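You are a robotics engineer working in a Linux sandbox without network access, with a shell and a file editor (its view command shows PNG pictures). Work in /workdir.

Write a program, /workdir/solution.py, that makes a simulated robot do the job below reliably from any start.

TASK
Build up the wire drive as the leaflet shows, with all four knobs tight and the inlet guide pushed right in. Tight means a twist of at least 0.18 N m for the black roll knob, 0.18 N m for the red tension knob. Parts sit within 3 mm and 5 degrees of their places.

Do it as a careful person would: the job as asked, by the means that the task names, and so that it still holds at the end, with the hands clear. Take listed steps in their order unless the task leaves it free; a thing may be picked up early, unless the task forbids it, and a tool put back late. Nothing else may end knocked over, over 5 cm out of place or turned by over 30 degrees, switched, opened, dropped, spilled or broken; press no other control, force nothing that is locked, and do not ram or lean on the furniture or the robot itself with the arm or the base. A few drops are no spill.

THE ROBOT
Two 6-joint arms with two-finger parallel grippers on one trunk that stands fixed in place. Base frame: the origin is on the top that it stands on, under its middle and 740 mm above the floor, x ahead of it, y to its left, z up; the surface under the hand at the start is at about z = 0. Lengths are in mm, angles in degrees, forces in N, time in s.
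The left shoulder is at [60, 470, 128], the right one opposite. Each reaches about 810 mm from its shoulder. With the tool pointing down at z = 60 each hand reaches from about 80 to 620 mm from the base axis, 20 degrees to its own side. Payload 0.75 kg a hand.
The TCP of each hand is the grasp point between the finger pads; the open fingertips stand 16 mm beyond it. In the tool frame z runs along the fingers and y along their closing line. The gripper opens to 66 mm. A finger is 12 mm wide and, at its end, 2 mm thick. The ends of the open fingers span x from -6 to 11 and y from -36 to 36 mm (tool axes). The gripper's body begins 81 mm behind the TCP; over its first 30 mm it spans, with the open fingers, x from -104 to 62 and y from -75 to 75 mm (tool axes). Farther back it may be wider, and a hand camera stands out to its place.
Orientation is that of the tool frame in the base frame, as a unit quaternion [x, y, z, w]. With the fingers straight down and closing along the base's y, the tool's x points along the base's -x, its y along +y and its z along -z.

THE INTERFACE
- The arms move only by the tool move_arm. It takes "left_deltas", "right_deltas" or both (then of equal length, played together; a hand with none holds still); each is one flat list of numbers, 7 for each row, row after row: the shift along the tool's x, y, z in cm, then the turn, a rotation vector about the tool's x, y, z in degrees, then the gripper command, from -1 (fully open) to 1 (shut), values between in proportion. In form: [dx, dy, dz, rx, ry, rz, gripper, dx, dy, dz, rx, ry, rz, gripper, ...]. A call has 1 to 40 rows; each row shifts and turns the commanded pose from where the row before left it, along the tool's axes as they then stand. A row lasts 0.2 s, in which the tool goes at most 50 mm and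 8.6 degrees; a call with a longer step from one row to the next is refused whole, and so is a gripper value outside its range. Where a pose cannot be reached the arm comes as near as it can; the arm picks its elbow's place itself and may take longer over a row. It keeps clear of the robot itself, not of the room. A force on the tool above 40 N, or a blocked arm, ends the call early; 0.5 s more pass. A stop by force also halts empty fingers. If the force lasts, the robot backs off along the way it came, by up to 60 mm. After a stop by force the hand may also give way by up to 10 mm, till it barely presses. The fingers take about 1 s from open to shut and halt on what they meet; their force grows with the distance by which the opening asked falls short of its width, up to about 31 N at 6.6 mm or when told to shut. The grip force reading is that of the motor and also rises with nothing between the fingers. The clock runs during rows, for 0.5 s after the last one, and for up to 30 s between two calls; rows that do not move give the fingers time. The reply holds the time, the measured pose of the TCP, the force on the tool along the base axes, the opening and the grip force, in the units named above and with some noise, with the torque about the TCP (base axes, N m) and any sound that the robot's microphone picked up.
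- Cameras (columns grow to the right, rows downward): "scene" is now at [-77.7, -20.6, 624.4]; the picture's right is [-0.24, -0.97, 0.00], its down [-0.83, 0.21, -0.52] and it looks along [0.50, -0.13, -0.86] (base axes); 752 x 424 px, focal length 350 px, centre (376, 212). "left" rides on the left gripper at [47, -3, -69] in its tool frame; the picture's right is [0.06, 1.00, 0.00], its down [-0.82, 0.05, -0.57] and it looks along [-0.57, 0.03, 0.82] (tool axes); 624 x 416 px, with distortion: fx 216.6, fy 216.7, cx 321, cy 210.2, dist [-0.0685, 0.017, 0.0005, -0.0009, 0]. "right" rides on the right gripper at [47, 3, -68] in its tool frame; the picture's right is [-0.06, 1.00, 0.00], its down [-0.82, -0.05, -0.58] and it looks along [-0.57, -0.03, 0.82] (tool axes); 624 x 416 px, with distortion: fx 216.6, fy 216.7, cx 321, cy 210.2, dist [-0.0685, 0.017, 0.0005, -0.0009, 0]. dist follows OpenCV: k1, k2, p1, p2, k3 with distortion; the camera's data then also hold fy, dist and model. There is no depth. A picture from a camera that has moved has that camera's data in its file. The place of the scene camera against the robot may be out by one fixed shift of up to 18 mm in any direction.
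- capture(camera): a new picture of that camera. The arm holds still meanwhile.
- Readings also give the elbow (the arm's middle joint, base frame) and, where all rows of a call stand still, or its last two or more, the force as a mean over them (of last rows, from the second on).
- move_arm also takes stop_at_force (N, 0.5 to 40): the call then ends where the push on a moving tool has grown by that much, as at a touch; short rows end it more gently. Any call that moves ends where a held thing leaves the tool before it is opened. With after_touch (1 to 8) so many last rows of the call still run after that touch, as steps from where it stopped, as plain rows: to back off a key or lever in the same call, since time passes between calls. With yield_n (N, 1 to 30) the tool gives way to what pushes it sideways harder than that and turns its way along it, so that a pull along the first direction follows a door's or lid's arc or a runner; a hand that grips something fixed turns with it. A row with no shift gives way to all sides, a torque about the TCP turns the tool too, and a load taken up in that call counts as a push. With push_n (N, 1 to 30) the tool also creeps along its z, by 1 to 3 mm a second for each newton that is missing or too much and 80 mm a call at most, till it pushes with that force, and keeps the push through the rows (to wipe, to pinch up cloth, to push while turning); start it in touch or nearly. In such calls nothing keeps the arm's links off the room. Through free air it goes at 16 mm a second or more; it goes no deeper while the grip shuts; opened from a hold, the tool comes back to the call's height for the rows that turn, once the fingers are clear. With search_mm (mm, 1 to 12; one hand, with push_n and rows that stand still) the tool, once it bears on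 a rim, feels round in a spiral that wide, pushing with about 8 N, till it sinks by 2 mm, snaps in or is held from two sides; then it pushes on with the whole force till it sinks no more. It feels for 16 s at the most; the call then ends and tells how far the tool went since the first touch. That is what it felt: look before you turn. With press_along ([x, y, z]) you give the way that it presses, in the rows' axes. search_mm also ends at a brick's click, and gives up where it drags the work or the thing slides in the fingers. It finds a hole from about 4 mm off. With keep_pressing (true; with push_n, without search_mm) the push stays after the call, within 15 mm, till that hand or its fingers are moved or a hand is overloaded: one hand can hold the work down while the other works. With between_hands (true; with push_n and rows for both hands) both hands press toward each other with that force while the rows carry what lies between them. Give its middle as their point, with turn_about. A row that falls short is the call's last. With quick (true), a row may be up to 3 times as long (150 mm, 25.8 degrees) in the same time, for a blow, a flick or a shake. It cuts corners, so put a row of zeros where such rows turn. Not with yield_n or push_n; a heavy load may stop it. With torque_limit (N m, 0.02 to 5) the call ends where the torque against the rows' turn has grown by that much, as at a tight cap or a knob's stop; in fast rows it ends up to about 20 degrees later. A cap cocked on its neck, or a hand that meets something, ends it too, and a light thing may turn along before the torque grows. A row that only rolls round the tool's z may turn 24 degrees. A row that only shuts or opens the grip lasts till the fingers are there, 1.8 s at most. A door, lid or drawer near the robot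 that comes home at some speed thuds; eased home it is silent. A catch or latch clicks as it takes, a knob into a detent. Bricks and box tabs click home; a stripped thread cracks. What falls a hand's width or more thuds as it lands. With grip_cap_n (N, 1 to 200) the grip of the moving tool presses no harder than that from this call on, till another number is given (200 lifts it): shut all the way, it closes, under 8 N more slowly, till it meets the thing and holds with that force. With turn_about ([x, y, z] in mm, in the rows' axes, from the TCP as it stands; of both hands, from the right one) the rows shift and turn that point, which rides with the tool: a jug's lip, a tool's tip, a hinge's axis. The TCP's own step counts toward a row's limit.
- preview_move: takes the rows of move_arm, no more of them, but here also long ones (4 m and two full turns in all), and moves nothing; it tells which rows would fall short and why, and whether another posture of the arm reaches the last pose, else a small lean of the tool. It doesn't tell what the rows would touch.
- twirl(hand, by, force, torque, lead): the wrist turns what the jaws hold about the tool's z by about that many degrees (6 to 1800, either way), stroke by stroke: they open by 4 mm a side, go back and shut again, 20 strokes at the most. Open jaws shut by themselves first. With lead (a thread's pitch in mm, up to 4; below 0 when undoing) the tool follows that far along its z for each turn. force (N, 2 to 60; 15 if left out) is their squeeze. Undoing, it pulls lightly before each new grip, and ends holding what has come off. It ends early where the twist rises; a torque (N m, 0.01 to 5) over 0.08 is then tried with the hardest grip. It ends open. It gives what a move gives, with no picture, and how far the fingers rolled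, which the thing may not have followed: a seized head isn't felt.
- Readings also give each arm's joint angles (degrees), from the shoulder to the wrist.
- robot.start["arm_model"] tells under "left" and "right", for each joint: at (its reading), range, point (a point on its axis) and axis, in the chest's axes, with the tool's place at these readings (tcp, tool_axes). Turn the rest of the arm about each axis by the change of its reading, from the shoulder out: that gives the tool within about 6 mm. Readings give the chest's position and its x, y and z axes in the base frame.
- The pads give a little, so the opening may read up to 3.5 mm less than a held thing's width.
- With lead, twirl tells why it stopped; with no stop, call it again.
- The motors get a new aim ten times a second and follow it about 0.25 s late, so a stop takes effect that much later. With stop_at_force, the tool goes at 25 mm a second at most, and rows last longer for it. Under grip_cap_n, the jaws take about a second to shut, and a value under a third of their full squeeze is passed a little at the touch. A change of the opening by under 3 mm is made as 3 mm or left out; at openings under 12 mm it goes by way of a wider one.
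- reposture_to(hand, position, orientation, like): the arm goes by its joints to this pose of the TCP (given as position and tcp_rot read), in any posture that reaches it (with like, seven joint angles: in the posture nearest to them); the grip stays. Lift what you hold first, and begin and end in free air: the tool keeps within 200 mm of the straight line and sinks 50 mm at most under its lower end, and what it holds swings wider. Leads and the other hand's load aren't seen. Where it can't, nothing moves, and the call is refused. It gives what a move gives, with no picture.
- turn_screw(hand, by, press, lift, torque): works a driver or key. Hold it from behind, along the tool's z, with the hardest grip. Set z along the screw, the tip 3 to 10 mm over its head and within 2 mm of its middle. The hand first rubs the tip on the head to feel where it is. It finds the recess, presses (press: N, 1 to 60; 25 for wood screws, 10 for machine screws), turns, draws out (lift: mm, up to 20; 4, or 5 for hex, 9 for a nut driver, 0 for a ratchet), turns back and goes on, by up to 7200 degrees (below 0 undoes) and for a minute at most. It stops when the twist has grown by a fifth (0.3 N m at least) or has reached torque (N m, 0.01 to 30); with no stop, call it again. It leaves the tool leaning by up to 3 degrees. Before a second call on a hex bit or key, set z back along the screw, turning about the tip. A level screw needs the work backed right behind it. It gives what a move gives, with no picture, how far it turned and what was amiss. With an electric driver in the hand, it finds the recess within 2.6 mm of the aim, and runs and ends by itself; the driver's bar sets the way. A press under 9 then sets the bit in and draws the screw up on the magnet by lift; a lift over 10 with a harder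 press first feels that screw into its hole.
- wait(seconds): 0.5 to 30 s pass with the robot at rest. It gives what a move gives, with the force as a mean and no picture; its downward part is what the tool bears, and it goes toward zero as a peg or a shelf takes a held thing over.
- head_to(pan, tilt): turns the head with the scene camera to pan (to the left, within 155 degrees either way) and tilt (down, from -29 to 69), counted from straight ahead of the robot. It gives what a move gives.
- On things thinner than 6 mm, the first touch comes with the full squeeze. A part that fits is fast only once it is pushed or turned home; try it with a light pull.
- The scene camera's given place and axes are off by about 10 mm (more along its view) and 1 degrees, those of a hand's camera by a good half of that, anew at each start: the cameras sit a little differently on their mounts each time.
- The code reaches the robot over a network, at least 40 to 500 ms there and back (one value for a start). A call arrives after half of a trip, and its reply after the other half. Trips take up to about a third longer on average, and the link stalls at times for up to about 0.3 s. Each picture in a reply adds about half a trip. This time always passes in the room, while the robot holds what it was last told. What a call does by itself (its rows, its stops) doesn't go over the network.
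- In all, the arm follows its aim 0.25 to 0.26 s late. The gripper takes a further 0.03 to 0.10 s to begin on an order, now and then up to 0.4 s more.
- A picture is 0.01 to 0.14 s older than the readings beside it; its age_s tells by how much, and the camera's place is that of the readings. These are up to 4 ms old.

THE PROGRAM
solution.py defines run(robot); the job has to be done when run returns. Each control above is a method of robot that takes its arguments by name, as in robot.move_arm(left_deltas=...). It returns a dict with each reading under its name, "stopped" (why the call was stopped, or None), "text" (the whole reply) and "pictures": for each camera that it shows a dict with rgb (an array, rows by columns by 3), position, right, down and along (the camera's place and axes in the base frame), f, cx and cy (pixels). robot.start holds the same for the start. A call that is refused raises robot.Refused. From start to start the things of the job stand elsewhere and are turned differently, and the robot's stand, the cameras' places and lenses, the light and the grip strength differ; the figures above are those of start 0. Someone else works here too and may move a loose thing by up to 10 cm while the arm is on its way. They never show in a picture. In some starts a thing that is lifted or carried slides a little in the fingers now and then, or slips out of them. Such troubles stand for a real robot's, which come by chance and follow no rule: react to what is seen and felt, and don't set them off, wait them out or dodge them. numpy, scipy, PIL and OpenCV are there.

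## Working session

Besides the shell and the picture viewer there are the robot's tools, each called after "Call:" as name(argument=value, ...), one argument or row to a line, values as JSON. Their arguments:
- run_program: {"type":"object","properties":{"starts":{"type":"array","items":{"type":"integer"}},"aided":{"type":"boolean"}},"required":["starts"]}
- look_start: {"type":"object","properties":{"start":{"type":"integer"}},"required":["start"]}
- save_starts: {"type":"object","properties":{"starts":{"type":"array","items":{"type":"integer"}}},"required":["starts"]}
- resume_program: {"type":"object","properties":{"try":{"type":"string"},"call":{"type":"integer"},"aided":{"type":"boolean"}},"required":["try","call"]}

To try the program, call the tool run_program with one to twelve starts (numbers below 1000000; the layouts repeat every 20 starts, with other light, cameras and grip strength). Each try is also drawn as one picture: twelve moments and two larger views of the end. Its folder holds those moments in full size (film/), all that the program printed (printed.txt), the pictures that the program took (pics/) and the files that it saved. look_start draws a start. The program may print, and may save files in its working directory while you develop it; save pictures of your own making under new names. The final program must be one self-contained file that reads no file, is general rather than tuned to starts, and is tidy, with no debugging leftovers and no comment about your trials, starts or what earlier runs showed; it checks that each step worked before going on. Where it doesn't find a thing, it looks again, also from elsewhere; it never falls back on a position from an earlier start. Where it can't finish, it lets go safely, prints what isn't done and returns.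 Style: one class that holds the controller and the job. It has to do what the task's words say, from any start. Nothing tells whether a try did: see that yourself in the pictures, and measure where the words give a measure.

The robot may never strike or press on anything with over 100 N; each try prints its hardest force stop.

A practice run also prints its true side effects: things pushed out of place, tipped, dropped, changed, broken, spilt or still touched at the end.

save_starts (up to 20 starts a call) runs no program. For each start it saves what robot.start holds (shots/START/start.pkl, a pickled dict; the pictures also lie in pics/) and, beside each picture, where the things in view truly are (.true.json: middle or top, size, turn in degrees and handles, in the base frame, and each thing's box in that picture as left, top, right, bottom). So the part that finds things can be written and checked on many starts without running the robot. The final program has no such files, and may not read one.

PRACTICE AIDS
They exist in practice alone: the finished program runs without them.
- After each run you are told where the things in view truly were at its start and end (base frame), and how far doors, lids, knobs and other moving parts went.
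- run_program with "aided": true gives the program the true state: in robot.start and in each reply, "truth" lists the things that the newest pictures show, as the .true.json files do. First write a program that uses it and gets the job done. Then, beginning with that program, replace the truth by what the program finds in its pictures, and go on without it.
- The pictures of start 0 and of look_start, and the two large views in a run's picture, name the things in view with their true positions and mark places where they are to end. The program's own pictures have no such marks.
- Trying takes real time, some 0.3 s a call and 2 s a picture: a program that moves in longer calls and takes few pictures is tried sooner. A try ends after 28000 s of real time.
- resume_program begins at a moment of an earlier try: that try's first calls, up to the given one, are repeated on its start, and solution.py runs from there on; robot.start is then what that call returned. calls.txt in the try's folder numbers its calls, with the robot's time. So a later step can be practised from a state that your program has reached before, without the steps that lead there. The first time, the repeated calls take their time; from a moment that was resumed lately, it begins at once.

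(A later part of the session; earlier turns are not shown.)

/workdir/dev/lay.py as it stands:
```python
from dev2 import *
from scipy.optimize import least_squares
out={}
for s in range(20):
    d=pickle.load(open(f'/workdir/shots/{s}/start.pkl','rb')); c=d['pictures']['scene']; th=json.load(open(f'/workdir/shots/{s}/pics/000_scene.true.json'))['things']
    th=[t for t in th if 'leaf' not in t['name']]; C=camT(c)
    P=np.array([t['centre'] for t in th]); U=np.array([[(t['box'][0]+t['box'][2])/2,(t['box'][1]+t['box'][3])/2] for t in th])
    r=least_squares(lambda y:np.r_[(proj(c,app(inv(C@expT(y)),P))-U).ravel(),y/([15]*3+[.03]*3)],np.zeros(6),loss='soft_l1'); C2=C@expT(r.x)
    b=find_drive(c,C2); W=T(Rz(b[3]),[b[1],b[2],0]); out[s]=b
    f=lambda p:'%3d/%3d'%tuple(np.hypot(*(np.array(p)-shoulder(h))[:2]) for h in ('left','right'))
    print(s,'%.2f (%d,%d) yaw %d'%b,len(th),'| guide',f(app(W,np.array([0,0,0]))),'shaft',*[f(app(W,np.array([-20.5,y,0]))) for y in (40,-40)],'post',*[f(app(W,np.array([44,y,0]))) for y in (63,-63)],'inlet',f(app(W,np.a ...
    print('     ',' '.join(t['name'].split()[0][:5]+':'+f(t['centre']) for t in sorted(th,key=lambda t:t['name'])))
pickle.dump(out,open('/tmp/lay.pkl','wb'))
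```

```bash
cd /workdir/src; sed -n 331,660p e_job.py; cat dev.py e6.py e7.py
```

```text
        slid = inv(part['meant']['pose']) @ part['grip']
        aside, lean = (3, 5) if 'knob' in part['kind'] else (12, 16)
        if np.hypot(*slid[:2, 3]) > aside or tilt_of(slid) > lean:
            raise RuntimeError('the part sits badly in the fingers')

    def rise(self, hand):
        self.move(hand, self.raised(hand, self.tool(hand), self.tool(hand)[2, 3] + LIFT[2]), 8, hold=2)

    def let_go(self, hand):
        """Takes the push off the part, opens the fingers a little and lifts them clear."""
        self.relax(hand)
        self.set_jaws(hand, self.width(hand) + 10, hold=2)
        self.held[hand] = None
        self.rise(hand)

    def set_down(self, hand, tool):
        """Puts the held part on the table, with the tool in that pose."""
        self.travel(hand, shift(*LIFT) @ tool)
        part = self.held[hand]
        self.see_held(hand, self.look(hand))
        lowest = hull(placed(SHAPES[part['kind']], tool @ part['grip']))[:, 2].min()
        self.move(hand, shift(z=8 - lowest) @ tool, 8, stop_at_force=20)
        self.move(hand, shift(z=-1 - lowest) @ tool, 2, stop_at_force=15)
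        place = self.tool(hand) @ part['grip']
        self.note('set down', untwist(self.tool(hand) @ part['grip']), self.now[hand + '_wrist_force'])
        self.let_go(hand)
        if tilt_of(place) > 45:  # A part that has been tipped lies in a new way.
            return self.notice(self.look(hand))
        self.loose.append(dict(kind=part['kind'], pose=shift(z=-place[2, 3]) @ levelled(place), score=0.9))
        self.see_loose(hand, self.loose[-1])

    def put_aside(self, hand):
        """Sets the held part down at the nearest free place."""
        part, obstacles = self.held[hand], self.obstacles()
        for spot in self.free_spots(part['kind'], obstacles, self.tool(hand)[:3, 3]):
            stances = self.stances(hand, part['meant'], spot, LIFT, obstacles)
            tool = self.allowed(hand, [stance for stance in stances if stance[0] < 1.5])
            if tool is not None:
                return self.set_down(hand, tool)
        raise RuntimeError('there is no place to set the part down')

    def empty_hands(self):
        """Leaves both hands empty and clear of the things."""
        for hand in SIDE:
            if self.holds(hand) and not self.held[hand]['on_seat']:
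                self.put_aside(hand)
            elif self.held[hand] is not None:
                self.let_go(hand)

    # ------------------------------------------------------------ fitting

    def aim(self, hand, step):
        """Looks at the held part and the drive; returns the part's seat, turned as the part is held."""
        view, part = self.look(hand), self.held[hand]
        self.check_grip(hand, view)
        drive = self.see_drive(hand, view, placed(SHAPES[part['kind']], self.tool(hand) @ part['grip']))
        seat = drive @ step['seat']
        angle, period = yaw_of(inv(seat) @ self.tool(hand) @ part['grip']), PERIOD[part['kind']]
        return seat @ turn('z', angle - (wrap(angle, period) if period else 0))

    def lead(self, hand, step, seat, gap, pace=6, **options):
        """Brings the held part to that distance from its seat."""
        self.move(hand, shift(*self.outward(step) * gap) @ seat @ inv(self.held[hand]['grip']), pace, **options)

    def offset(self, hand, step, seat):
        """How far the held part still is from its seat, and how far its leading end lies to the side."""
        end = [0, -28.8, 8] if step['kind'] == 'inlet guide' else [0, 0, 0]
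        miss = apply(self.tool(hand) @ self.held[hand]['grip'], end) - apply(seat, end)
        return miss @ self.outward(step), np.linalg.norm(np.cross(miss, self.outward(step)))

    def line_up(self, hand, step, seat):
        """Brings the part to the mouth of its seat, always from one side, so that friction plays no tricks."""
        for attempt in range(8):
            if attempt:
                self.lead(hand, step, seat, step['depth'] + 9)
            for gap in step['depth'] + np.array([5, 1.5]):
                if self.offset(hand, step, seat)[0] > gap + 0.8:
                    self.lead(hand, step, seat, gap)
            self.note('lined', untwist(inv(seat) @ self.tool(hand) @ self.held[hand]['grip']), '%.1f' % self.offset(hand, step, seat)[1])
            gap, aside = self.offset(hand, step, seat)
            if gap > step['depth'] + 8 and self.outward(step) @ self.now[hand + '_wrist_force'] > 10:
                self.back_out(hand, step, 15)
                raise RuntimeError('something is in the way of the seat')
            if aside < 0.8 + 0.1 * attempt:
                break

    def back_out(self, hand, step, distance):
        """Takes the push off the held part and draws it straight back."""
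        self.relax(hand)
        for share in (1, 0.7, 0.4):
            goal = shift(*self.outward(step) * distance * share) @ self.tool(hand)
            if self.solve(hand, goal, 1) is not None:
                return self.move(hand, goal, 6)

    def hover(self, plan, step):
        """Brings the hand to where it has the seat before it, well clear of the drive."""
        tool = shift(*self.outward(step) * (step['depth'] + 8)) @ plan['put']
        self.travel(plan['hand'], self.raised(plan['hand'], tool, tool[2, 3] + 12))

    def stand_over(self, plan, step, higher=0):
        """Brings the empty hand over the seat and what may stand on it, and opens it wide."""
        height = plan['put'][2, 3] + LIFT[2] + plan.get('gap', step['depth']) * step['out'][2] + higher
        self.travel(plan['hand'], self.raised(plan['hand'], plan['put'], height))
        self.set_jaws(plan['hand'], plan['grip']['width'] + 26)

    def inspect(self, plan, step):
        """Looks for the step's part on its seat, from several places if need be; returns whether it is there."""
        self.park(OTHER[plan['hand']])
        for higher in (0, 25):
            self.stand_over(plan, step, higher)
            if self.see_seated(plan, step):
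                return True
        self.set_jaws(plan['hand'], 66)
        return any(self.visit(plan['hand'], (self.drive() @ step['seat'])[:3, 3], heading, 60, 170)
                   and self.see_seated(plan, step) for heading in (0, 60, 120))

    def is_cocked(self, hand, step, seat):
        """Looks at the held part after a push; returns whether it has caught by an edge and swung in the fingers."""
        seen = self.see_held(hand, self.look(hand))
        if step['kind'] in ('gear', 'inlet guide') or self.offset(hand, step, seat)[0] < 2.5:
            return False  # A long bore keeps its part straight.
        return not seen or tilt_of(inv(seat) @ self.tool(hand) @ self.held[hand]['grip']) > 16

    def start_thread(self, hand):
        """Gives a knob its first turn; returns whether it then holds against a light pull."""
        self.press(hand, -UP, 3, self.rolling(hand, np.linspace(self.roll(hand), STROKE[1], 16)[1:]))
        before = self.tool(hand)
        self.press(hand, UP, 5, hold=6)
        self.note('pulled %.1f' % (self.tool(hand) - before)[2, 3], self.now[hand + '_wrist_force'])
        return self.holds(hand) and (self.tool(hand) - before)[2, 3] < 3

    def enter(self, plan, step):
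        """Starts the held part on its seat."""
        hand = plan['hand']
        self.tried.append(plan['put'])
        for attempt in range(5):
            self.hover(plan, step)
            self.lead(hand, step, self.aim(hand, step), step['depth'] + 8)
            seat = plan['seat'] = self.aim(hand, step)
            self.line_up(hand, step, seat)
            if step['out'] is LEFT:
                self.lead(hand, step, seat, step['depth'] - 7, 2, stop_at_force=15)
            if 'knob' in step['kind'] and attempt == 0:
                self.press(hand, -UP, 4, hold=6)
            else:
                self.press(hand, -self.outward(step), 8, search_mm=3 if attempt < 2 else 6)
            cocked = self.is_cocked(hand, step, seat)
            self.note('pressed', untwist(inv(seat) @ self.tool(hand) @ self.held[hand]['grip']), self.now[hand + '_wrist_force'])
            gap = self.offset(hand, step, seat)[0]
            if self.start_thread(hand) if 'knob' in step['kind'] else gap < 0.62 * step['depth'] and not cocked:
                self.held[hand]['on_seat'], plan['gap'] = True, gap
                return
            self.back_out(hand, step, max(0, step['depth'] + 10 - self.offset(hand, step, seat)[0]))
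        raise RuntimeError('the part does not go onto its seat')

    def regrip(self, plan, step):
        """Takes hold of a part that stands on its seat."""
        hand = plan['hand']
        self.see_seated(plan, step)
        tool = shift(*(plan['seat'] - plan['put'] @ plan['grip']['pose'])[:3, 3]) @ plan['put']
        self.grasp(hand, step['kind'], plan['grip'], shift(*plan['gap'] * self.outward(step)) @ tool)
        self.held[hand]['on_seat'] = True
        plan['seat'] = tool @ plan['grip']['pose']

    def feel_for(self, plan, step):
        """Shuts the fingers where a part would be that stands on its seat; returns whether they meet it."""
        plan.setdefault('gap', step['depth'] / 2)
        self.stand_over(plan, step)
        try:
            self.regrip(plan, step)
        except RuntimeError:
            self.empty_hands()
        return self.holds(plan['hand'])

    def work_home(self, plan, step):
        """Pushes a started part home; a round one is turned to and fro, and the inlet guide pushed firmly."""
        hand = plan['hand']
        if not self.holds(hand):
            self.regrip(plan, step)
        seat, firm = plan['seat'], step['kind'] == 'inlet guide'
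        turns = np.array([4, 8, 12, 8, 4, 0, -4, -8, -12, -8, -4, 0]) * (not PERIOD[step['kind']])
        for force in (14, 20) if firm else (5, 8, 10):
            gap = self.offset(hand, step, seat)[0]
            if gap < 1.5 and not firm:
                break
            if gap > 3 and tilt_of(inv(seat) @ self.tool(hand) @ self.held[hand]['grip']) > 2 and not firm:
                self.relax(hand)
                self.lead(hand, step, seat, gap, 2, stop_at_force=20)
            grip = self.held[hand]['grip']
            path = [self.solve(hand, self.tool(hand) @ grip @ turn('z', angle) @ inv(grip), 0) for angle in turns]
            self.press(hand, -self.outward(step), force, [q for q in path if q is not None])
            if self.is_cocked(hand, step, seat):
                self.back_out(hand, step, step['depth'] + 10 - self.offset(hand, step, seat)[0])
                self.held[hand]['on_seat'] = False
                del plan['gap']
                raise RuntimeError('the part is cocked on its seat')
            self.note('worked', force, untwist(inv(seat) @ self.tool(hand) @ self.held[hand]['grip']), self.now[hand + '_wrist_force'])
        plan['gap'] = max(0, self.offset(hand, step, seat)[0])
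        self.let_go(hand)
        if not (self.inspect(plan, step) or self.feel_for(plan, step)) or plan['gap'] > (2 if firm else 2.8):
            raise RuntimeError('the part is not found to be home')
        self.empty_hands()

    def tighten(self, hand):
        """Turns a knob on in small steps, till it is amply tight or the fingers slip; returns the highest twist."""
        start, peak = self.tool(hand), 0.0
        for _ in range(14):
            self.roll_to(hand, self.roll(hand) + 4, 2, hold=2)
            felt = -np.dot(self.now[hand + '_moment'], self.tool(hand)[:3, 2])
            self.note('  twist %.2f' % felt, 'roll %.0f' % self.roll(hand), 'drift %.1f' % apart(start, self.tool(hand)))
            slipping = apart(start, self.tool(hand)) > 1.3 or TIGHT + TWIST_DOUBT < peak > felt + 0.03
            peak = max(peak, felt)
            if peak > TIGHT + 1.6 * TWIST_DOUBT or slipping or self.roll(hand) > STROKE[1]:
                break
        return peak

    def screw_home(self, plan, step):
        """Turns a started knob down, stroke by stroke, till it is tight."""
        hand = plan['hand']
        self.relax(hand)
        for _ in range(14):
            self.set_jaws(hand, plan['grip']['width'] + 11, hold=1)
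            self.held[hand] = None
            if not self.roll_to(hand, STROKE[0]):
                raise RuntimeError('the open fingers met something')
            self.regrip(plan, step)
            start = self.tool(hand)
            free = self.roll_to(hand, STROKE[1], 23 if plan['gap'] > 2.2 else 14, torque_limit=0.12)
            self.note('stroke', 'roll %.0f' % self.roll(hand), self.now[hand + '_wrist_force'], self.width(hand), self.now[hand + '_grasp_force'], 'drift %.1f' % apart(start, self.tool(hand)))
            plan['gap'] = max(0, plan['gap'] - THREAD_PITCH * (self.roll(hand) - STROKE[0]) / 360)
            if not free:
                if self.holds(hand) and plan['gap'] < 2.5 and self.tighten(hand) > TIGHT + TWIST_DOUBT:
                    return self.let_go(hand)
                self.relax(hand)
            if not self.holds(hand) or np.hypot(*(self.tool(hand) - start)[:2, 3]) > 3:
                raise RuntimeError('the fingers slipped on the knob')
        raise RuntimeError('the knob does not get tight')

    # ------------------------------------------------------------ the job

    def fetch(self, step):
        """Gets the step's part into a hand that can fit it; returns the plan, or None if there is none."""
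        surveys = 0
        for _ in range(18):
            if self.missing():
                self.survey()
            plan = self.choose(step)
            if plan is None:
                self.note('no plan')
                if surveys == 3:
                    break
                self.troubled.add(step['kind'])
                self.survey(thorough=surveys == 1)
                surveys += 1
                continue
            self.note('plan', plan['hand'], plan['part']['kind'], 'cost %.1f' % plan['cost'], 'STAGE' if plan.get('staging') else 'fit', 'tilt %.0f' % tilt_of(plan['take'] @ DOWN), plan['take'][:3, 3], plan['put'][:3, 3])
            if not self.take(plan):
                continue
            if plan.get('staging'):
                self.set_down(plan['hand'], plan['put'])
                continue
            if 'knob' in step['kind']:
                roll = SIDE[plan['hand']] * self.solve(plan['hand'], plan['put'], -5)[5]
                plan['put'] = plan['put'] @ turn('z', STROKE[0] - roll)
            return plan
        return None

    def is_started(self, plan, step):
        """After a setback: whether a part has got onto the step's seat. If so, the hand is brought to it."""
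        if 'gap' not in plan:
            if self.missing():
                self.survey()
            if step['kind'] not in self.missing():
                return False
        if not self.inspect(plan, step):
            return 'seat' in plan and self.feel_for(plan, step)
        self.stand_over(plan, step)
        return True

    def install(self, step):
        """Fits the step's part and sees that it is home, trying anew after each setback."""
        plan, self.tried = None, []
        for _ in range(10):
            try:
                self.empty_hands()
                if plan is None or not self.is_started(plan, step):
                    plan = None
                    plan = self.fetch(step)
                    if plan is None:
                        break
                    self.enter(plan, step)
                return self.screw_home(plan, step) if 'knob' in step['kind'] else self.work_home(plan, step)
            except (RuntimeError, self.robot.Refused) as setback:
                print('%s: %s' % (step['kind'], setback))
                self.troubled.add(step['kind'])
                self.note('SETBACK')
        raise RuntimeError('the %s could not be fitted' % step['kind'])

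    def build(self):
        try:
            self.begin()
            self.carry_on()
        except (RuntimeError, self.robot.Refused) as setback:
            print('Stopped: %s.' % setback)
        self.withdraw()

    def carry_on(self):
        while self.steps:
            step = self.steps[0]
            self.note('== STEP', step['kind'], step['seat'][:3, 3], 't=%.0f' % self.now['time_s'])
            self.install(step)
            self.fitted += placed(SHAPES[step['kind']], step['seat'])
            self.steps.pop(0)

    def withdraw(self):
        """Lets go of what is held, takes the hands away and tells how the job stands."""
        for action in (self.empty_hands, lambda: self.park('left'), lambda: self.park('right')):
            try:
                action()
            except (RuntimeError, self.robot.Refused) as setback:
                print('While withdrawing: %s.' % setback)
        left = ', '.join(step['kind'] for step in self.steps)
        print('Not fitted: %s.' % left if left else 'The drive is built.')

    def note(self, *words):
        print('  ', *words)





import pickle, time, base64, zlib
np.set_printoptions(precision=2, suppress=True, linewidth=200, legacy='1.25')
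class Spy:
    def __init__(s, r, log): s.r, s.log, s.start, s.Refused, s.truth, s.n, s.last = r, log, r.start, r.Refused, None, 0, 0
    def __getattr__(s, name):
        def call(**kw):
            s.n += 1; s.made = getattr(s, 'made', 0) if 'made' in s.__dict__ else 0; s.made += 1
            if s.made > 1250: raise KeyError('budget')
            rep = getattr(s.r, name)(**kw)
            if name == 'preview_move':
                s.log.append(dict(kind=name, args=kw, n=s.n, text=rep if isinstance(rep, str) else rep.get('text')))
                return rep
            if rep.get('truth'): s.truth = rep['truth']
            if name != 'capture':
                s.last = s.n
                s.log.append(dict(kind=name, args=kw, n=s.n, r={k: v for k, v in rep.items() if k != 'pictures'}))
                odd = [k + ': ' + str(v) for k, v in rep.items() if 'joints allow' not in k and not k.startswith(('left_', 'right_', 'chest', 'head', 'time_s', 'text', 'pictures', 'truth', 'stops so far')) and v is not None]
                odd = [o.replace('; the commanded pose is now the measured one', '').replace('stopped: stopped in ', '').replace('it sank and bears again, or is held from two sides', 'SANK').replace(' tool went since the first touch', '') for o in odd if not o.startswith('stopped in row')]
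                if odd: print('    [c%d t=%.0f]' % (s.n, rep['time_s']), *odd)
            return rep
        return call
SKIP = ('robot', 'now', 'log')
class Dev(WireDriveBuilder):
    tag = None
    def __init__(s, robot):
        s.log = []; super().__init__(Spy(robot, s.log))
    def look(s, camera):
        v = super().look(camera)
        s.npic = getattr(s, 'npic', -1) + 1
        e = {k: x for k, x in v.items() if k not in ('edges', 'free', 'like', 'clear', 'rgb')}
        e['png'] = cv2.imencode('.webp', v['rgb'], [cv2.IMWRITE_WEBP_QUALITY, 97])[1].tobytes()
        s.log.append(dict(kind='pic', h=camera, tag=s.tag, no=s.npic, view=e, state=s.state.copy(), truth=s.robot.truth, wood=s.wood[camera], held=pickle.loads(pickle.dumps(s.held)),
                          r={k: x for k, x in s.now.items() if k not in ('pictures', 'text', 'arm_model')}, tool=s.tool(camera) if camera in SIDE else None, mount=s.mount(camera) if camera in SIDE else None))
        s.lastpic = len(s.log) - 1
        return v
    def see_fingers(s, hand):
        r = super().see_fingers(hand); r < 0.8 and print('fingers', hand, '%.2f' % r, s.arm_errors(hand)[6:]); return r
    def see_drive(s, hand, view, screens):
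        pose = super().see_drive(hand, view, screens); s.log[s.lastpic].update(drive=pose, cam=view['pose']); return pose
    def note(s, *w): print('  #%d' % getattr(s, 'npic', -1), *w)
    def snap(s, label):
        s.log.append(dict(kind='snap', label=label, call=s.robot.last, r={k: x for k, x in s.now.items() if k not in ('pictures', 'text', 'arm_model')}, data=zlib.compress(pickle.dumps({k: v for k, v in s.__dict__.items() if k not in SKIP}))))
    def restore(s, text, call):
        s.__dict__.update(pickle.loads(zlib.decompress(base64.b64decode(text)))); s.robot.n = s.robot.last = call; s.steps = STEPS[12 - len(s.steps):]
    def install(s, step):
        s.snap(12 - len(s.steps)); return super().install(step)
    def save(s):
        pickle.dump(s.log, open('log.pkl', 'wb')); print('END' + ' ' * 3000)
    def things(s, name):
        t = s.robot.truth; t = t['things'] if isinstance(t, dict) else t
        return [x for x in t if name in x['name']]
def run(robot):
    b = Dev(robot)
    try: experiment(b)
    except Exception:
        import traceback; print(traceback.format_exc())
    b.save()
def experiment(b): b.build()
RATE, MOST = 1 / 70, 5
def experiment(b):
    rng = np.random.default_rng(int(abs(sum(b.now['left_position'])) * 10) + SEED); plain = b.follow; count = [0]
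    def follow(hand, path, hold=1, **options):
        part = b.held[hand]
        if part is not None and not part['on_seat'] and not options and len(path) > 3 and b.holds(hand) and count[0] < MOST:
            hit = np.nonzero(rng.random(len(path)) < RATE * WEIGHT.get(UPRIGHT[part['kind']], 1))[0]
            if len(hit):
                count[0] += 1; plain(hand, path[:hit[0] + 1], 0); T = b.tool(hand)
                b.opening[hand] = b.width(hand) + 6; plain(hand, path[hit[0] + 1:hit[0] + 3], 2); b.opening[hand] = 0; plain(hand, [], 2)
                print('INJECTED', part['kind'], (inv(b.drive()) @ T)[:3, 3].round(), 'tilt %.0f' % tilt_of(T @ DOWN), 'c%d' % b.robot.n)
                b.now['stopped'] = 'stopped in row 0: it has left the tool'
                return False
        return plain(hand, path, hold, **options)
    Dev.follow = lambda s, *a, **k: follow(*a, **k)
    Dev.screw_home = lambda s, plan, step: s.let_go(plan['hand'])
    b.build()
SEED = 0
WEIGHT = {'centre guide': 1.3, 'gear': 0.4, 'feed roll': 0.4, 'black knob': 0.4, 'pressure arm': 0.8, 'red knob': 0.6, 'inlet guide': 2}
```

```bash
cd /workdir/src; cat /tmp/g.py; cat du.py; cat lay.py; ls /workdir /workdir/runs 2>/dev/null | head -60
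```

```text
import sys,re; sys.path.insert(0,'/workdir/src')
from du import *
ims=[]
class R: start={}
b=WireDriveBuilder(R)
for r in ['035_start160','035_start162','035_start168','035_start167','035_start164','035_start166','035_start170','035_start165']:
    P=picd(r); k=None
    for l in open(f'/workdir/runs/{r}/printed.txt'):
        m=re.search(r"#(\d+) loose \[\('(centre guide[^']*)', array\(\[(.*?)\]\), (-?\d+)",l)
        if m:
            e=P[int(m.group(1))]; v=mkview(e); p=np.array(eval(m.group(3))); kind=m.group(2); pose=shift(*p)@turn('z',int(m.group(4)))
            ways=[w for w in LOOK_ALIKES if kind in dict(w)][0]; pose=pose@turn('z',-dict(ways)[kind]); part=b.see_standing(v,ways[0][0],pose,.8,[]); pose=part['pose']
            sc=[match_markings(v,pose@turn('z',a)@SHAPES[k][0]['at']) for k,a in ways]; i=int(np.argmax(sc)); k,a=ways[i]; B=pose@turn('z',a)@SHAPES[k][0]['at']
            u=project(v,apply(inv(v['pose']),p+[0,0,14])); im=cv2.getRectSubPix(bgr(e),(90,90),tuple(map(float,u)))
            im=cv2.resize(im,(160,160),interpolation=cv2.INTER_CUBIC); A=inv(v['pose'])@B
            for q in MARKINGS:
                if (A[:3,:3]@q[1])@apply(A,q[0])<0: cv2.circle(im,tuple(((project(v,apply(A,q[0]))-u)*160/90+80).astype(int)),2,(0,0,255),-1)
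            im=np.ascontiguousarray(im[::-1,::-1]); cv2.putText(im,r[-3:]+'#'+m.group(1)+' '+k[23:].replace('about',''),(2,12),0,.42,(0,255,255),1); cv2.putText(im,' '.join('%.1f'%x for x in sc),(2,154),0,.42,(255,255,0),1); ims.append(im)
while len(ims)%12: ims.append(ims[0]*0)
print(len(ims)); grid(ims,12)
import sys,pickle,json,glob; sys.path.insert(0,'/workdir/src'); sys.path.append('/workdir/dev')
exec(''.join(open('/workdir/src/'+f).read() for f in ('a_geo.py','b_models.py','c_vision.py','d_ctrl.py','e_job.py')))
from mont import mont
np.set_printoptions(precision=2, suppress=True, linewidth=200, legacy='1.25')
def load(run):
    L=pickle.load(open(f'/workdir/runs/{run}/log.pkl','rb'))
    for e in L:
        if e['kind']=='pic' and 'png' in e['view']: e['view']['rgb']=cv2.imdecode(np.frombuffer(e['view'].pop('png'),np.uint8),1)
    return L
def picd(run): return {e['no']:e for e in load(run) if e['kind']=='pic'}
def show(run,nos,cols=3,w=624,crop=None):
    P=picd(run); ims=[]
    for n in nos:
        im=bgr(P[n]); im=im if P[n]['h']=='scene' else im[::-1,::-1]
        if crop and P[n]['h']!='scene': im=im[crop[1]:crop[3],crop[0]:crop[2]]
        h=int(w*(crop[3]-crop[1])/(crop[2]-crop[0])) if crop else w*2//3
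        im=cv2.resize((255*(im/255.)**.8).astype(np.uint8),(w,h),interpolation=cv2.INTER_CUBIC); cv2.putText(im,'#%d'%n,(4,20),0,.7,(0,255,255),2); ims.append(im)
    while len(ims)%cols: ims.append(ims[0]*0)
    cv2.imwrite('/workdir/v/a.png',np.vstack([np.hstack(ims[i:i+cols]) for i in range(0,len(ims),cols)]))
def builder(run,label):
    import zlib
    e=[e for e in load(run) if e['kind']=='snap' and e['label']==label][-1]
    class R: start=e['r']
    b=WireDriveBuilder(R); b.__dict__.update(pickle.loads(zlib.decompress(e['data']))); return b
def pics(run,tag=None): return [e for e in load(run) if e['kind']=='pic' and (tag is None or e.get('tag')==tag)]
def bgr(e): return np.ascontiguousarray((e['view'] if 'view' in e else e)['rgb'][...,::-1])
def rd(r,h):
    M=shift(*r[h+'_position']); M[:3,:3]=Rotation.from_quat(r[h+'_tcp_rot']).as_matrix(); return M
def mkview(e):
    v=dict(e['view']); v['edges']=edge_channels(v['rgb']); h=e['h']
    v['free']=~finger_mask(v,e['mount'],e['r'][h+'_width']) if h in SIDE else np.ones(v['rgb'].shape[:2],bool); return v
def draw(v,items,centre=None,half=60,sc=3.5,gam=.7):
    im=cv2.resize((255*(v['rgb'][...,::-1]/255.)**gam).astype(np.uint8),None,fx=sc,fy=sc,interpolation=cv2.INTER_CUBIC)
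    for pts,col in items:
        for p in project(v,pts): cv2.circle(im,tuple(np.round(((p+.5)*sc-.5)*16).astype(int)),18,col,-1,cv2.LINE_AA,4)
    if centre is not None:
        u=project(v,centre); im=cv2.getRectSubPix(im,(int(2*half*sc),)*2,tuple(map(float,u*sc)))
    return np.ascontiguousarray(im[::-1,::-1])
def joint(build,par,free,views,Ms,priors,S,schedule,prior=2.0):
    """refine model parameters and poses; the edges' motion per parameter is found by nearest marks"""
    from scipy.spatial import cKDTree
    par=dict(par); p0=dict(par); Si=np.linalg.inv(S)
    for rng in schedule:
        shape=build(par); n=len(free); N=n+6*len(Ms); obs=[]
        alt=[build(dict(par,**{k:par[k]+0.004})) for k in free]
        for v,M in zip(views,Ms):
            rows=visible_edges(v,shape,M); eye=inv(M)[:3,3]; P=rows[:,:3]; dX=[]
            for a in alt:
                Q=np.vstack([solid_edges(s,eye) for s in a])[:,:3]; d,i=cKDTree(Q).query(P); dX.append((Q[i]-P)/0.004*(d<0.02)[:,None])
            px=project(v,apply(M,P)); al=unit(project(v,apply(M,P+.1*rows[:,3:6]))-px); nr=al[:,::-1]*[-1,1]
            off,g=find_edges(v['edges'],px,nr,rng,False); obs.append((P,np.array(dX),px+nr*off[:,None],nr,rows[:,9]*np.minimum(g/12,1)))
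        dp=np.zeros(n)
        for it in range(4):
            H=np.zeros((N,N)); g=np.zeros(N); R=[]
            for j,(v,(P,dX,uv,nr,w0)) in enumerate(zip(views,obs)):
                M=Ms[j]; X=P+np.tensordot(dp,dX,1); f=lambda M,X:((project(v,apply(M,X))-uv)*nr).sum(1); r=f(M,X); R.append(r[w0>0])
                J=np.array([(f(M,X+.01*d)-r)/.01 for d in dX]+[(f(M@twist(d),X)-r)/.01 for d in np.eye(6)*.01]).T
                s=max(.5,rng*.45); w=w0/(1+(r/s)**2)/(1.5*s)**2; ix=np.r_[np.arange(n),n+6*j+np.arange(6)]
                H[np.ix_(ix,ix)]+=J.T@(J*w[:,None]); g[ix]+=J.T@(w*r); ix=ix[n:]; H[np.ix_(ix,ix)]+=Si; g[ix]+=Si@untwist(inv(priors[j])@M)
            H[np.arange(n),np.arange(n)]+=1/prior**2; g[:n]+=(dp+[par[k]-p0[k] for k in free])/prior**2
            d=-np.linalg.solve(H,g); dp+=d[:n]
            for j in range(len(Ms)): Ms[j]=Ms[j]@twist(d[n+6*j:n+6*j+6])
        for k,x in zip(free,dp): par[k]+=x
    R=np.concatenate(R); print('inl',(np.abs(R)<0.7).mean().round(3),'med',np.median(np.abs(R)).round(3),{k:round(float(v),2) for k,v in par.items()})
    return par,Ms
KIND={'centre guide':('centre guide',90,(0,0)),'drive gear':('gear',0,(0,0)),'blue feed roll':('feed roll',0,(0,0)),'black roll knob':('black knob',0,(0,0)),'red tension knob':('red knob',0,(0,0)),'pressure arm':('pressure arm',90,(15,0)),'inlet guide':('inlet guide',-90,(0,5.5))}
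def truepose(t): k,y,o=KIND[t['name']]; return k,shift(*t['centre'][:2])@turn('z',t['yaw']+y)@shift(*o)
def rays(v,px):
    K=np.array([[v['f'],0,v['cx']],[0,v.get('fy',v['f']),v['cy']],[0,0,1]]); u=cv2.undistortPoints(np.asarray(px,float)[:,None],K,np.array(v.get('dist',np.zeros(5)),float))[:,0]; return np.c_[u,np.ones(len(u))]
def shot(s,cam):
    from scipy.optimize import least_squares
    d=pickle.load(open(f'/workdir/shots/{s}/start.pkl','rb')); v=dict(d['pictures'][cam]); C=shift(*v['position']); C[:3,:3]=Rotation.from_matrix(np.transpose([v['right'],v['down'],v['along']])).as_matrix()
    th=[t for t in json.load(open(f'/workdir/shots/{s}/pics/000_{cam}.true.json'))['things'] if t['name'] in KIND and 'box' in t]; H,W=v['rgb'].shape[:2]
    th=[t for t in th if t['box'][0]>3 and t['box'][1]>3 and t['box'][2]<W-3 and t['box'][3]<H-3]; v['nominal']=C
    if len(th)<4: return None,None
    pts=[np.vstack([apply(truepose(t)[1]@so['at'],so['marks'][:,:3]) for so in SHAPES[truepose(t)[0]]]) for t in th]
    def res(y):
        A=inv(C@twist(y)); r=[]
        for t,p in zip(th,pts): u=project(v,apply(A,p)); r+=list((u.min(0)+u.max(0))/2-(np.add(t['box'][:2],t['box'][2:])/2-.5))
        return np.r_[r,y/([15]*3+[3]*3)]
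    r=least_squares(res,np.zeros(6),loss='soft_l1'); v['pose']=C@twist(r.x); v['edges']=edge_channels(v['rgb'])
    v['free']=np.ones((H,W),bool) if cam=='scene' else ~finger_mask(v,CAMERA_MOUNT[cam]@shift(z=5),62); v['res']=np.median(abs(r.fun[:-6]))
    return v,th
def trace(run,a,b,hand):
    L=load(run); st=None
    for e in L:
        if e['kind']=='pic':
            st=e['state']
            if a<=locals().get('n',0)<=b: print('   pic',e['no'])
        if 'n' in e: n=e['n']
        if 'n' in e and a<=n<=b and 'r' in e:
            class R: start=e['r']
            B=WireDriveBuilder(R); B.state=st; T=inv(B.drive())@B.tool(hand); k=e['args']; d=np.reshape(k.get(hand+'_deltas',[0]*7),(-1,7))
            print(n,'rows',len(d),'sum',d[:,:6].sum(0)*[10,10,10,1,1,1],{x:y for x,y in k.items() if 'deltas' not in x and x!='press_along'},'->',T[:3,3],'tilt %.1f roll %.0f'%(tilt_of(T@DOWN),B.roll(hand)),'w',e['r'][hand+'_width'],'F',e['r'][hand+'_wrist_force'],(e['r']['stopped'] or '')[11:70])
def scatter(series,xl,yl,title='',size=(310,250)):
    im=np.full((size[1],size[0],3),255,np.uint8); f=lambda x,y:(int((x-xl[0])/(xl[1]-xl[0])*size[0]),int((yl[1]-y)/(yl[1]-yl[0])*size[1]))
    cv2.line(im,f(xl[0],0),f(xl[1],0),(190,)*3); cv2.line(im,f(0,yl[0]),f(0,yl[1]),(190,)*3)
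    for (X,Y),c in zip(series,[(0,0,255),(255,0,0),(0,150,0),(0,0,0),(200,0,200)]):
        for x,y in zip(X,Y): cv2.circle(im,f(np.clip(x,-1e4,1e4),np.clip(y,-1e4,1e4)),1,c,-1)
    cv2.putText(im,'%s x%.2g..%.2g y%.2g..%.2g'%(title,*xl,*yl),(3,12),0,.4,(0,0,0)); cv2.rectangle(im,(0,0),(size[0]-1,size[1]-1),(0,0,0)); return im
def grid(ims,cols): cv2.imwrite('/workdir/v/a.png',np.vstack([np.hstack(ims[i:i+cols]) for i in range(0,len(ims),cols)]))
def jac(h,q):
    T=forward(h,q); J=[]
    for d in np.eye(6)*1e-3:
        U=forward(h,q+d); J.append(np.r_[(U-T)[:3,3]/1000, Rotation.from_matrix(U[:3,:3]@T[:3,:3].T).as_rotvec()]/np.radians(1e-3))
    return np.array(J)
def tr(run,p0,p1,hand=None):
    L=load(run); n=[i for i,e in enumerate(L) if e['kind']=='pic' and e['no'] in (p0,p1)]; hand=hand or L[n[0]]['h']
    a=[e['n'] for e in L[n[0]:n[1]] if 'n' in e]; trace(run,a[0],a[-1],hand)
from du import *
import time
class R: start={}
class B(WireDriveBuilder):
    def allowed(s,h,st): return st[0][1] if st else None
def layout(s):
    b=B(R); v,_=shot(s,'scene'); v['like']=likenesses(v['rgb'],wood_tone(v)); D=find_drive(v)[0]; b.state[:4]=D[0,3]+2,D[1,3],0,0; b.scenery=placed(LEAFLET,find_leaflet(v)[0]); b.sc=find_drive(v)[1],find_leaflet(v)[1]
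    for c in ('scene','left','right'):
        for k in (s,s+20,s+40):
            for t in json.load(open(f'/workdir/shots/{k}/pics/000_{c}.true.json'))['things']:
                if t['name'] in KIND:
                    p=dict(kind=truepose(t)[0],pose=truepose(t)[1],score=.8)
                    if not any(overlap(p,o) for o in b.loose): b.loose.append(p)
    return b
if __name__=='__main__':
  for s in ([int(x) for x in sys.argv[1:]] or range(20)):
    b=layout(s); out=[]; t0=time.time(); n=len(b.loose)
    for st in STEPS:
        o=''
        for k in range(5):
            p=b.choose(st)
            if p is None: o+='NONE'; break
            o+=('['+p['part']['kind']+']' if p['part']['kind']!=st['kind'] else '')+'%s%.0f'%(p['hand'][0],p['cost'])+('/%.0f'%tilt_of(p['take']@DOWN) if tilt_of(p['take']@DOWN)>20 else '')+('*' if p['grip']['width'] in (29.8,46.8) else ''); b.forget(p['part'])
            if not p.get('staging'): break
            o+='>'; b.loose.append(dict(p['part'],pose=p['put']@p['grip']['pose']))
        out.append(o); b.fitted+=placed(SHAPES[st['kind']],st['seat']); b.steps.pop(0)
    print(s,b.state[:2].round(),np.round(b.sc,2),n,' '.join(out),'%.0fs'%(time.time()-t0),[(p['kind'],p['pose'][:2,3].round()) for p in b.loose],flush=True)
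/workdir:
__pycache__
dev
pics
runs
shots
solution.py
src
start0
v

/workdir/runs:
002_start0
003_start0
004_start0
005_start1
006_start0
007_start1
007_start17
007_start18
007_start3
008_start0
008_start1
009_start10
009_start13
012_start6
013_start6
014_start3
014_start6
015_start0
015_start1
015_start13
015_start3
016_start10
016_start14
016_start2
016_start6
017_start11
017_start12
017_start15
017_start16
017_start19
017_start22
017_start26
017_start4
017_start5
017_start7
017_start8
017_start9
018_start5
019_start100
019_start101
019_start103
019_start105
019_start108
019_start110
019_start113
019_start114
019_start115
019_start117
```

```bash
cd /workdir/runs; grep -B6 -A2 "steps farther" 035*/printed.txt 034*/printed.txt 033*/printed.txt | cut -c1-220 | head -70
```

```text
035_start166/printed.txt-  #80 == STEP feed roll [-20.5  40.   63. ] t=803
035_start166/printed.txt-  #80 plan right feed roll cost 1.8 fit tilt 12 [ 361.11 -189.61   20.32] [216.09 -10.33  83.19]
035_start166/printed.txt-  #81 loose [('feed roll', array([ 361.74, -185.51,    0.65]), 0, 0.87)]
035_start166/printed.txt-  #81 at grasp [-0.4   0.37 -2.44 -0.04 -0.09 -0.22]
035_start166/printed.txt-  #82 held feed roll share 0.92 [ 0.58  0.04 -0.24  0.1  -1.25 -0.05] w 39.4
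035_start166/printed.txt-    [c422 t=828] row 5 (right hand): the held thing left the tool
035_start166/printed.txt:feed roll: row 1 steps farther than a row can; nothing moved
035_start166/printed.txt-  #82 SETBACK
035_start166/printed.txt-  #83 survey {'feed roll'} [('pressur', 225.0, -393.0, 0.77), ('pressur', 411.0, -423.0, 0.77), ('inlet g', 103.0, 211.0, 0.8), ('red kno', 78.0, -136.0, 0.72), ('red kno', 152.0, -192.0, 0.71), 
--
035_start168/printed.txt-  #27 plan left centre guide leaning by 90 about 0 cost 5.0 STAGE tilt 9 [207.57  37.84  22.52] [363.29 180.    21.36]
035_start168/printed.txt-  #28 loose [('centre guide leaning by 90 about 0', array([206.2 ,  39.9 ,  -0.41]), 116, 0.74)]
035_start168/printed.txt-  #28 plan left centre guide leaning by 90 about 0 cost 1.4 STAGE tilt 39 [204.34  44.39  20.13] [204.51 111.14  25.27]
035_start168/printed.txt-  #29 loose [('centre guide leaning by 90 about 0', array([206.51,  39.54,   0.85]), 116, 0.65)]
035_start168/printed.txt-  #29 at grasp [-0.35  0.48  0.24 -0.11  0.13  0.14]
035_start168/printed.txt-INJECTED centre guide leaning by 90 about 0 [-135.   40.   45.] tilt 39 c123
035_start168/printed.txt:centre guide: row 7 steps farther than a row can; nothing moved
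035_start168/printed.txt-  #29 SETBACK
035_start168/printed.txt-  #30 survey set() [('pressur', 412.0, -280.0, 0.9), ('pressur', 425.0, -108.0, 0.6), ('gear', 172.0, 188.0, 0.86), ('gear', 258.0, 376.0, 0.85), ('centre ', 203.0, 35.0, 0.79), ('black k', 290.0
```

```bash
cd /workdir/runs; sed -n 1,200p 035_start165/printed.txt | cut -c1-230 | head -120
```

```text
  #0 drive 0.67 leaflet 0.79
  #11 calibrated left [0.74 0.7  0.61 0.69 0.82 0.87 0.74 0.7  0.7 ]
  #22 calibrated right [0.78 0.69 0.85 0.77 0.85 0.84 0.72 0.72 0.79]
  #23 survey set() [('pressur', 183.0, -304.0, 0.88), ('pressur', 482.0, -410.0, 0.83), ('centre ', 146.0, 148.0, 0.91), ('gear', 201.0, -52.0, 0.9), ('inlet g', 320.0, 159.0, 0.86), ('gear', 342.0, 353.0, 0.84), ('red kno', 268.0
  #23 == STEP centre guide [ 0.  0. 50.] t=134
  #23 plan left centre guide cost 1.2 fit tilt 0 [146.94 144.4   33.51] [330.99   0.87  83.3 ]
  #24 loose [('centre guide', array([161.57, 144.18,  -0.35]), 107, 0.87)]
  #24 at grasp [ 0.77 -0.25  0.41  0.02 -0.    0.12]
INJECTED centre guide [-170.  142.   44.] tilt 0 c93
centre guide: the part is not in the fingers
  #25 SETBACK
  #26 survey set() [('pressur', 182.0, -304.0, 0.89), ('pressur', 482.0, -410.0, 0.81), ('centre ', 147.0, 148.0, 0.94), ('gear', 201.0, -52.0, 0.9), ('inlet g', 320.0, 159.0, 0.84), ('gear', 343.0, 353.0, 0.84), ('red kno', 268.0
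  #26 plan left centre guide cost 2.1 fit tilt 0 [148.46 144.39  33.48] [330.99   0.87  83.3 ]
  #27 loose [('centre guide', array([162.45, 144.14,  -0.34]), 106, 0.85)]
  #27 at grasp [-0.16  0.29  0.4  -0.05  0.09 -0.16]
  #28 held centre guide share 0.89 [-0.14 -0.05 -0.17  0.08 -0.6   0.06] w 32.8
    [c117 t=202] heard: thud
INJECTED centre guide [-127.  106.  133.] tilt 0 c118
centre guide: stopped in row 0: it has left the tool
  #28 SETBACK
  #29 survey set() [('pressur', 183.0, -304.0, 0.89), ('pressur', 482.0, -410.0, 0.82), ('gear', 201.0, -52.0, 0.9), ('inlet g', 320.0, 159.0, 0.85), ('gear', 343.0, 353.0, 0.84), ('centre ', 165.0, 175.0, 0.79), ('red kno', 268.0
  #29 plan left centre guide leaning by 90 about 0 cost 5.0 STAGE tilt 5 [165.31 172.52  21.78] [200.    79.76  21.36]
  #30 loose []
  #30 plan left centre guide leaning by 90 about 0 cost 5.0 STAGE tilt 11 [205.41 120.54  20.94] [180.    59.76  21.36]
  #31 loose [('centre guide leaning by 90 about 0', array([204.48, 119.51,  -0.48]), -168, 0.82)]
  #31 at grasp [ 1.4  -0.05  1.11 -0.2   0.33 -0.14]
  #32 held centre guide leaning by 90 about 0 share 0.97 [-0.25 -0.15  0.36 -0.09 -0.31 -0.13] w 33.1
  #32 set down [179.78  61.16  -0.86  -0.18   0.62  90.02] [1.0, -1.1, 2.7]
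  #33 loose [('centre guide leaning by 90 about 0', array([179.91,  61.4 ,  -0.5 ]), 90, 0.87)]
  #33 plan left centre guide leaning by 90 about 0 cost 0.0 STAGE tilt 40 [179.92  66.35  20.02] [204.51  91.14  25.27]
  #34 loose [('centre guide leaning by 90 about 0', array([179.61,  60.11,  -0.32]), 90, 0.83)]
  #34 at grasp [ 0.45 -0.67  0.7   0.26  0.28  0.67]
  #35 held centre guide leaning by 90 about 0 share 0.86 [-1.82 -0.06 -0.29  0.22  0.61  0.61] w 33.1
  #35 set down [199.66  72.95  16.71 -70.04 -55.06 -86.06] [1.4, -0.4, 1.6]
  #36 plan left centre guide leaning by 180 about 0 cost 0.0 STAGE tilt 38 [204.09  92.33  23.79] [401.49 165.57  21.75]
  #37 loose [('centre guide leaning by 180 about 0', array([201.34,  81.01,  -1.03]), 76, 0.89)]
  #37 at grasp [-1.98  0.5   1.56 -0.75 -0.36 -0.1 ]
INJECTED centre guide leaning by 180 about 0 [-114.  101.  131.] tilt 38 c196
centre guide: stopped in row 0: it has left the tool
  #37 SETBACK
  #38 survey set() [('pressur', 182.0, -303.0, 0.88), ('pressur', 482.0, -410.0, 0.8), ('gear', 201.0, -52.0, 0.9), ('inlet g', 321.0, 159.0, 0.85), ('gear', 343.0, 353.0, 0.84), ('centre ', 173.0, 101.0, 0.8), ('red kno', 268.0, 
  #38 plan left centre guide cost 0.9 fit tilt 0 [171.07  97.73  33.48] [337.79   0.94  83.3 ]
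  #39 loose [('centre guide', array([186.19,  99.49,  -0.28]), 62, 0.85)]
  #39 at grasp [ 0.15  0.07 -1.37 -0.17 -0.04 -0.18]
INJECTED centre guide [-149.   98.   35.] tilt 0 c218
  #40 held centre guide share 0.73 [  5.67   0.    -0.29  -0.08 -22.04   0.29] w 32.8
centre guide: the part sits badly in the fingers
  #40 SETBACK
  #41 held centre guide share 0.77 [ 0.1  -0.01 -0.    0.04  0.18 -0.24] w 32.8
  #41 set down [189.09  96.56  12.38  -1.55 -22.04   0.19] [-2.8, 10.0, 26.0]
  #42 loose [('centre guide', array([180.71,  96.94,  -0.55]), 0, 0.92)]
  #42 plan left centre guide cost 0.9 fit tilt 0 [184.11  96.93  32.95] [337.79   0.94  83.3 ]
  #43 loose [('centre guide', array([180.93,  97.31,  -0.35]), 0, 0.92)]
  #43 at grasp [-0.72 -0.05  0.6   0.37 -0.17 -0.06]
  #44 held centre guide share 0.90 [ 0.38 -0.01 -0.03  0.04 -0.83 -0.01] w 32.8
INJECTED centre guide [-151.   97.  121.] tilt 0 c247
centre guide: stopped in row 0: it has left the tool
  #44 SETBACK
  #45 survey set() [('pressur', 182.0, -303.0, 0.88), ('pressur', 483.0, -410.0, 0.82), ('centre ', 166.0, 97.0, 0.92), ('gear', 201.0, -52.0, 0.9), ('inlet g', 320.0, 159.0, 0.86), ('gear', 343.0, 354.0, 0.85), ('red kno', 268.0,
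  #45 plan left centre guide leaning by 180 about 0 cost 5.0 STAGE tilt 8 [164.13  97.29  28.79] [180.    38.23  28.76]
  #46 loose []
  #46 at grasp [-0.31 -0.51 -0.74 -0.42 -0.41  0.02]
  #47 held centre guide leaning by 180 about 0 share 0.76 [ 0.98 -0.2  -1.25  0.18 -1.12 -0.06] w 33.1
  #47 set down [179.28  39.96   0.78  -1.32  -0.15 -89.87] [-1.5, 4.0, 0.9]
  #48 loose [('centre guide', array([177.24,  39.56,  -0.56]), 89, 0.83)]
  #48 plan left centre guide cost 2.4 fit tilt 12 [177.35  39.56  34.33] [334.39   1.01  84.68]
  #49 loose [('centre guide leaning by 180 about 0', array([177.6 ,  40.91,  -0.95]), 89, 0.58)]
  #49 plan left centre guide leaning by 180 about 0 cost 0.2 STAGE tilt 37 [177.39  49.84  23.03] [218.85  44.29  22.38]
  #50 loose [('centre guide leaning by 180 about 0', array([177.78,  38.52,  -1.38]), 89, 0.75)]
  #50 at grasp [-0.68 -0.51  0.05  0.05 -0.72  0.46]
  #51 held centre guide leaning by 180 about 0 share 0.85 [ 0.55  0.17 -0.25 -0.01  0.75 -0.34] w 33.1
  #51 set down [221.83  25.34   7.38 -49.96 -64.91 -61.76] [0.9, 0.8, 4.2]
  #52 plan left centre guide leaning by 90 about 0 cost 0.0 STAGE tilt 38 [216.95  41.66  19.87] [251.52 165.77  25.27]
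  #53 loose [('centre guide leaning by 90 about 0', array([218.41,  37.43,  -0.67]), 105, 0.79)]
  #53 at grasp [ 0.38 -0.17  0.61 -0.11 -0.07 -0.07]
  #54 held centre guide leaning by 90 about 0 share 0.83 [-0.81 -0.    0.08  0.2  -0.03  0.19] w 33.1
  #54 set down [ 235.5   156.63   17.22  -98.06  -27.05 -119.01] [3.1, -0.4, 7.5]
  #55 plan left centre guide leaning by 90 about 90 cost 0.8 STAGE tilt 37 [241.75 166.16  27.61] [228.58 127.05  26.8 ]
  #56 loose [('centre guide leaning by 90 about 90', array([245.42, 163.31,   0.16]), 121, 0.76)]
    [c349 t=756] left hand out of reach, approached as far as the arm can: row 6 (row 6: the arm can't take that pose from this posture; short by 7.0 mm and 2.0 degrees)
  #56 at grasp [-13.48  12.38  -4.99  -1.67  -3.47  -0.45]
    [c366 t=867] left hand out of reach, approached as far as the arm can: row 14 (row 14: the arm can't take that pose from this posture; short by 5.0 mm and 1.0 degrees)
centre guide: the fingers met something on their way down
  #56 SETBACK
  #56 no plan
    [c447 t=891] left hand out of reach, approached as far as the arm can: row 12 (row 12: joint 4, 6 at its end (1 is at the shoulder); short by 6.0 mm and 3.0 degrees)
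    [c448 t=894] left hand out of reach, approached as far as the arm can: row 11 (row 11: joint 4 at its end (1 is at the shoulder); short by 8.0 mm and 2.0 degrees)
  #57 survey set() [('pressur', 183.0, -304.0, 0.87), ('pressur', 482.0, -410.0, 0.81), ('gear', 202.0, -52.0, 0.9), ('gear', 343.0, 354.0, 0.85), ('inlet g', 320.0, 159.0, 0.84), ('centre ', 234.0, 169.0, 0.81), ('red kno', 268.0
    [c467 t=904] left hand out of reach, approached as far as the arm can: row 2 (row 2: joint 4 at its end (1 is at the shoulder); short by 9.0 mm and 3.0 degrees)
  #57 plan left centre guide cost 3.9 fit tilt 12 [234.31 168.81  34.81] [334.28   0.9   84.68]
  #58 loose [('centre guide leaning by 180 about 0', array([239.91, 181.25,   0.74]), 32, 0.75)]
  #58 plan left centre guide leaning by 180 about 0 cost 5.0 STAGE tilt 10 [241.53 180.63  29.51] [201.25 121.25  28.76]
  #59 loose [('centre guide leaning by 180 about 0', array([239.2 , 180.05,   0.12]), 32, 0.66)]
  #59 at grasp [ 0.3  -0.2   0.38 -0.1   0.5  -0.18]
  #60 held centre guide leaning by 180 about 0 share 0.78 [ 0.58  0.   -0.82 -0.17 -0.76  0.07] w 33.1
  #60 set down [200.63 119.59   0.72   0.12  -1.    44.64] [-1.0, -2.0, 7.2]
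  #61 loose [('centre guide leaning by 180 about 0', array([199.63, 122.7 ,  -0.26]), 45, 0.73)]
  #61 no plan
    [c624 t=974] left hand out of reach, approached as far as the arm can: row 9 (row 9: joint 4 at its end (1 is at the shoulder); short by 9.0 mm and 3.0 degrees)
  #62 survey set() [('pressur', 182.0, -303.0, 0.89), ('pressur', 482.0, -410.0, 0.81), ('gear', 202.0, -52.0, 0.9), ('inlet g', 320.0, 159.0, 0.86), ('centre ', 191.0, 108.0, 0.84), ('gear', 342.0, 353.0, 0.81), ('centre ', 200.0
  #63 survey left 400 330 set() 15
    [c695 t=996] left hand out of reach, approached as far as the arm can: row 1 (row 1: joint 4 at its end (1 is at the shoulder); short by 17.0 mm and 4.0 degrees)
  #64 survey right 400 330 set() 14
  #65 survey right 430 120 set() 14
  #66 survey right 220 60 set() 13
  #67 survey right 130 200 set() 13
  #67 no plan
    [c787 t=1046] left hand out of reach, approached as far as the arm can: row 2 (row 2: joint 4 at its end (1 is at the shoulder); short by 12.0 mm and 4.0 degrees)
  #68 survey set() [('pressur', 182.0, -304.0, 0.89), ('pressur', 482.0, -410.0, 0.8), ('gear', 201.0, -52.0, 0.9), ('gear', 343.0, 354.0, 0.84), ('centre ', 191.0, 108.0, 0.82), ('inlet g', 320.0, 159.0, 0.81), ('red kno', 241.0,
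    [c807 t=1056] left hand out of reach, approached as far as the arm can: row 2 (row 2: joint 4 at its end (1 is at the shoulder); short by 26.0 mm and 6.0 degrees)
  #68 no plan
Stopped: the centre guide could not be fitted.
    [c886 t=1071] left hand out of reach, approached as far as the arm can: row 2 (row 2: joint 4 at its end (1 is at the shoulder); short by 19.0 mm and 5.0 degrees)
Not fitted: centre guide, gear, gear, feed roll, feed roll, black knob, black knob, pressure arm, pressure arm, red knob, red knob, inlet guide.
END                                                                                                                                                                                                                                   
```

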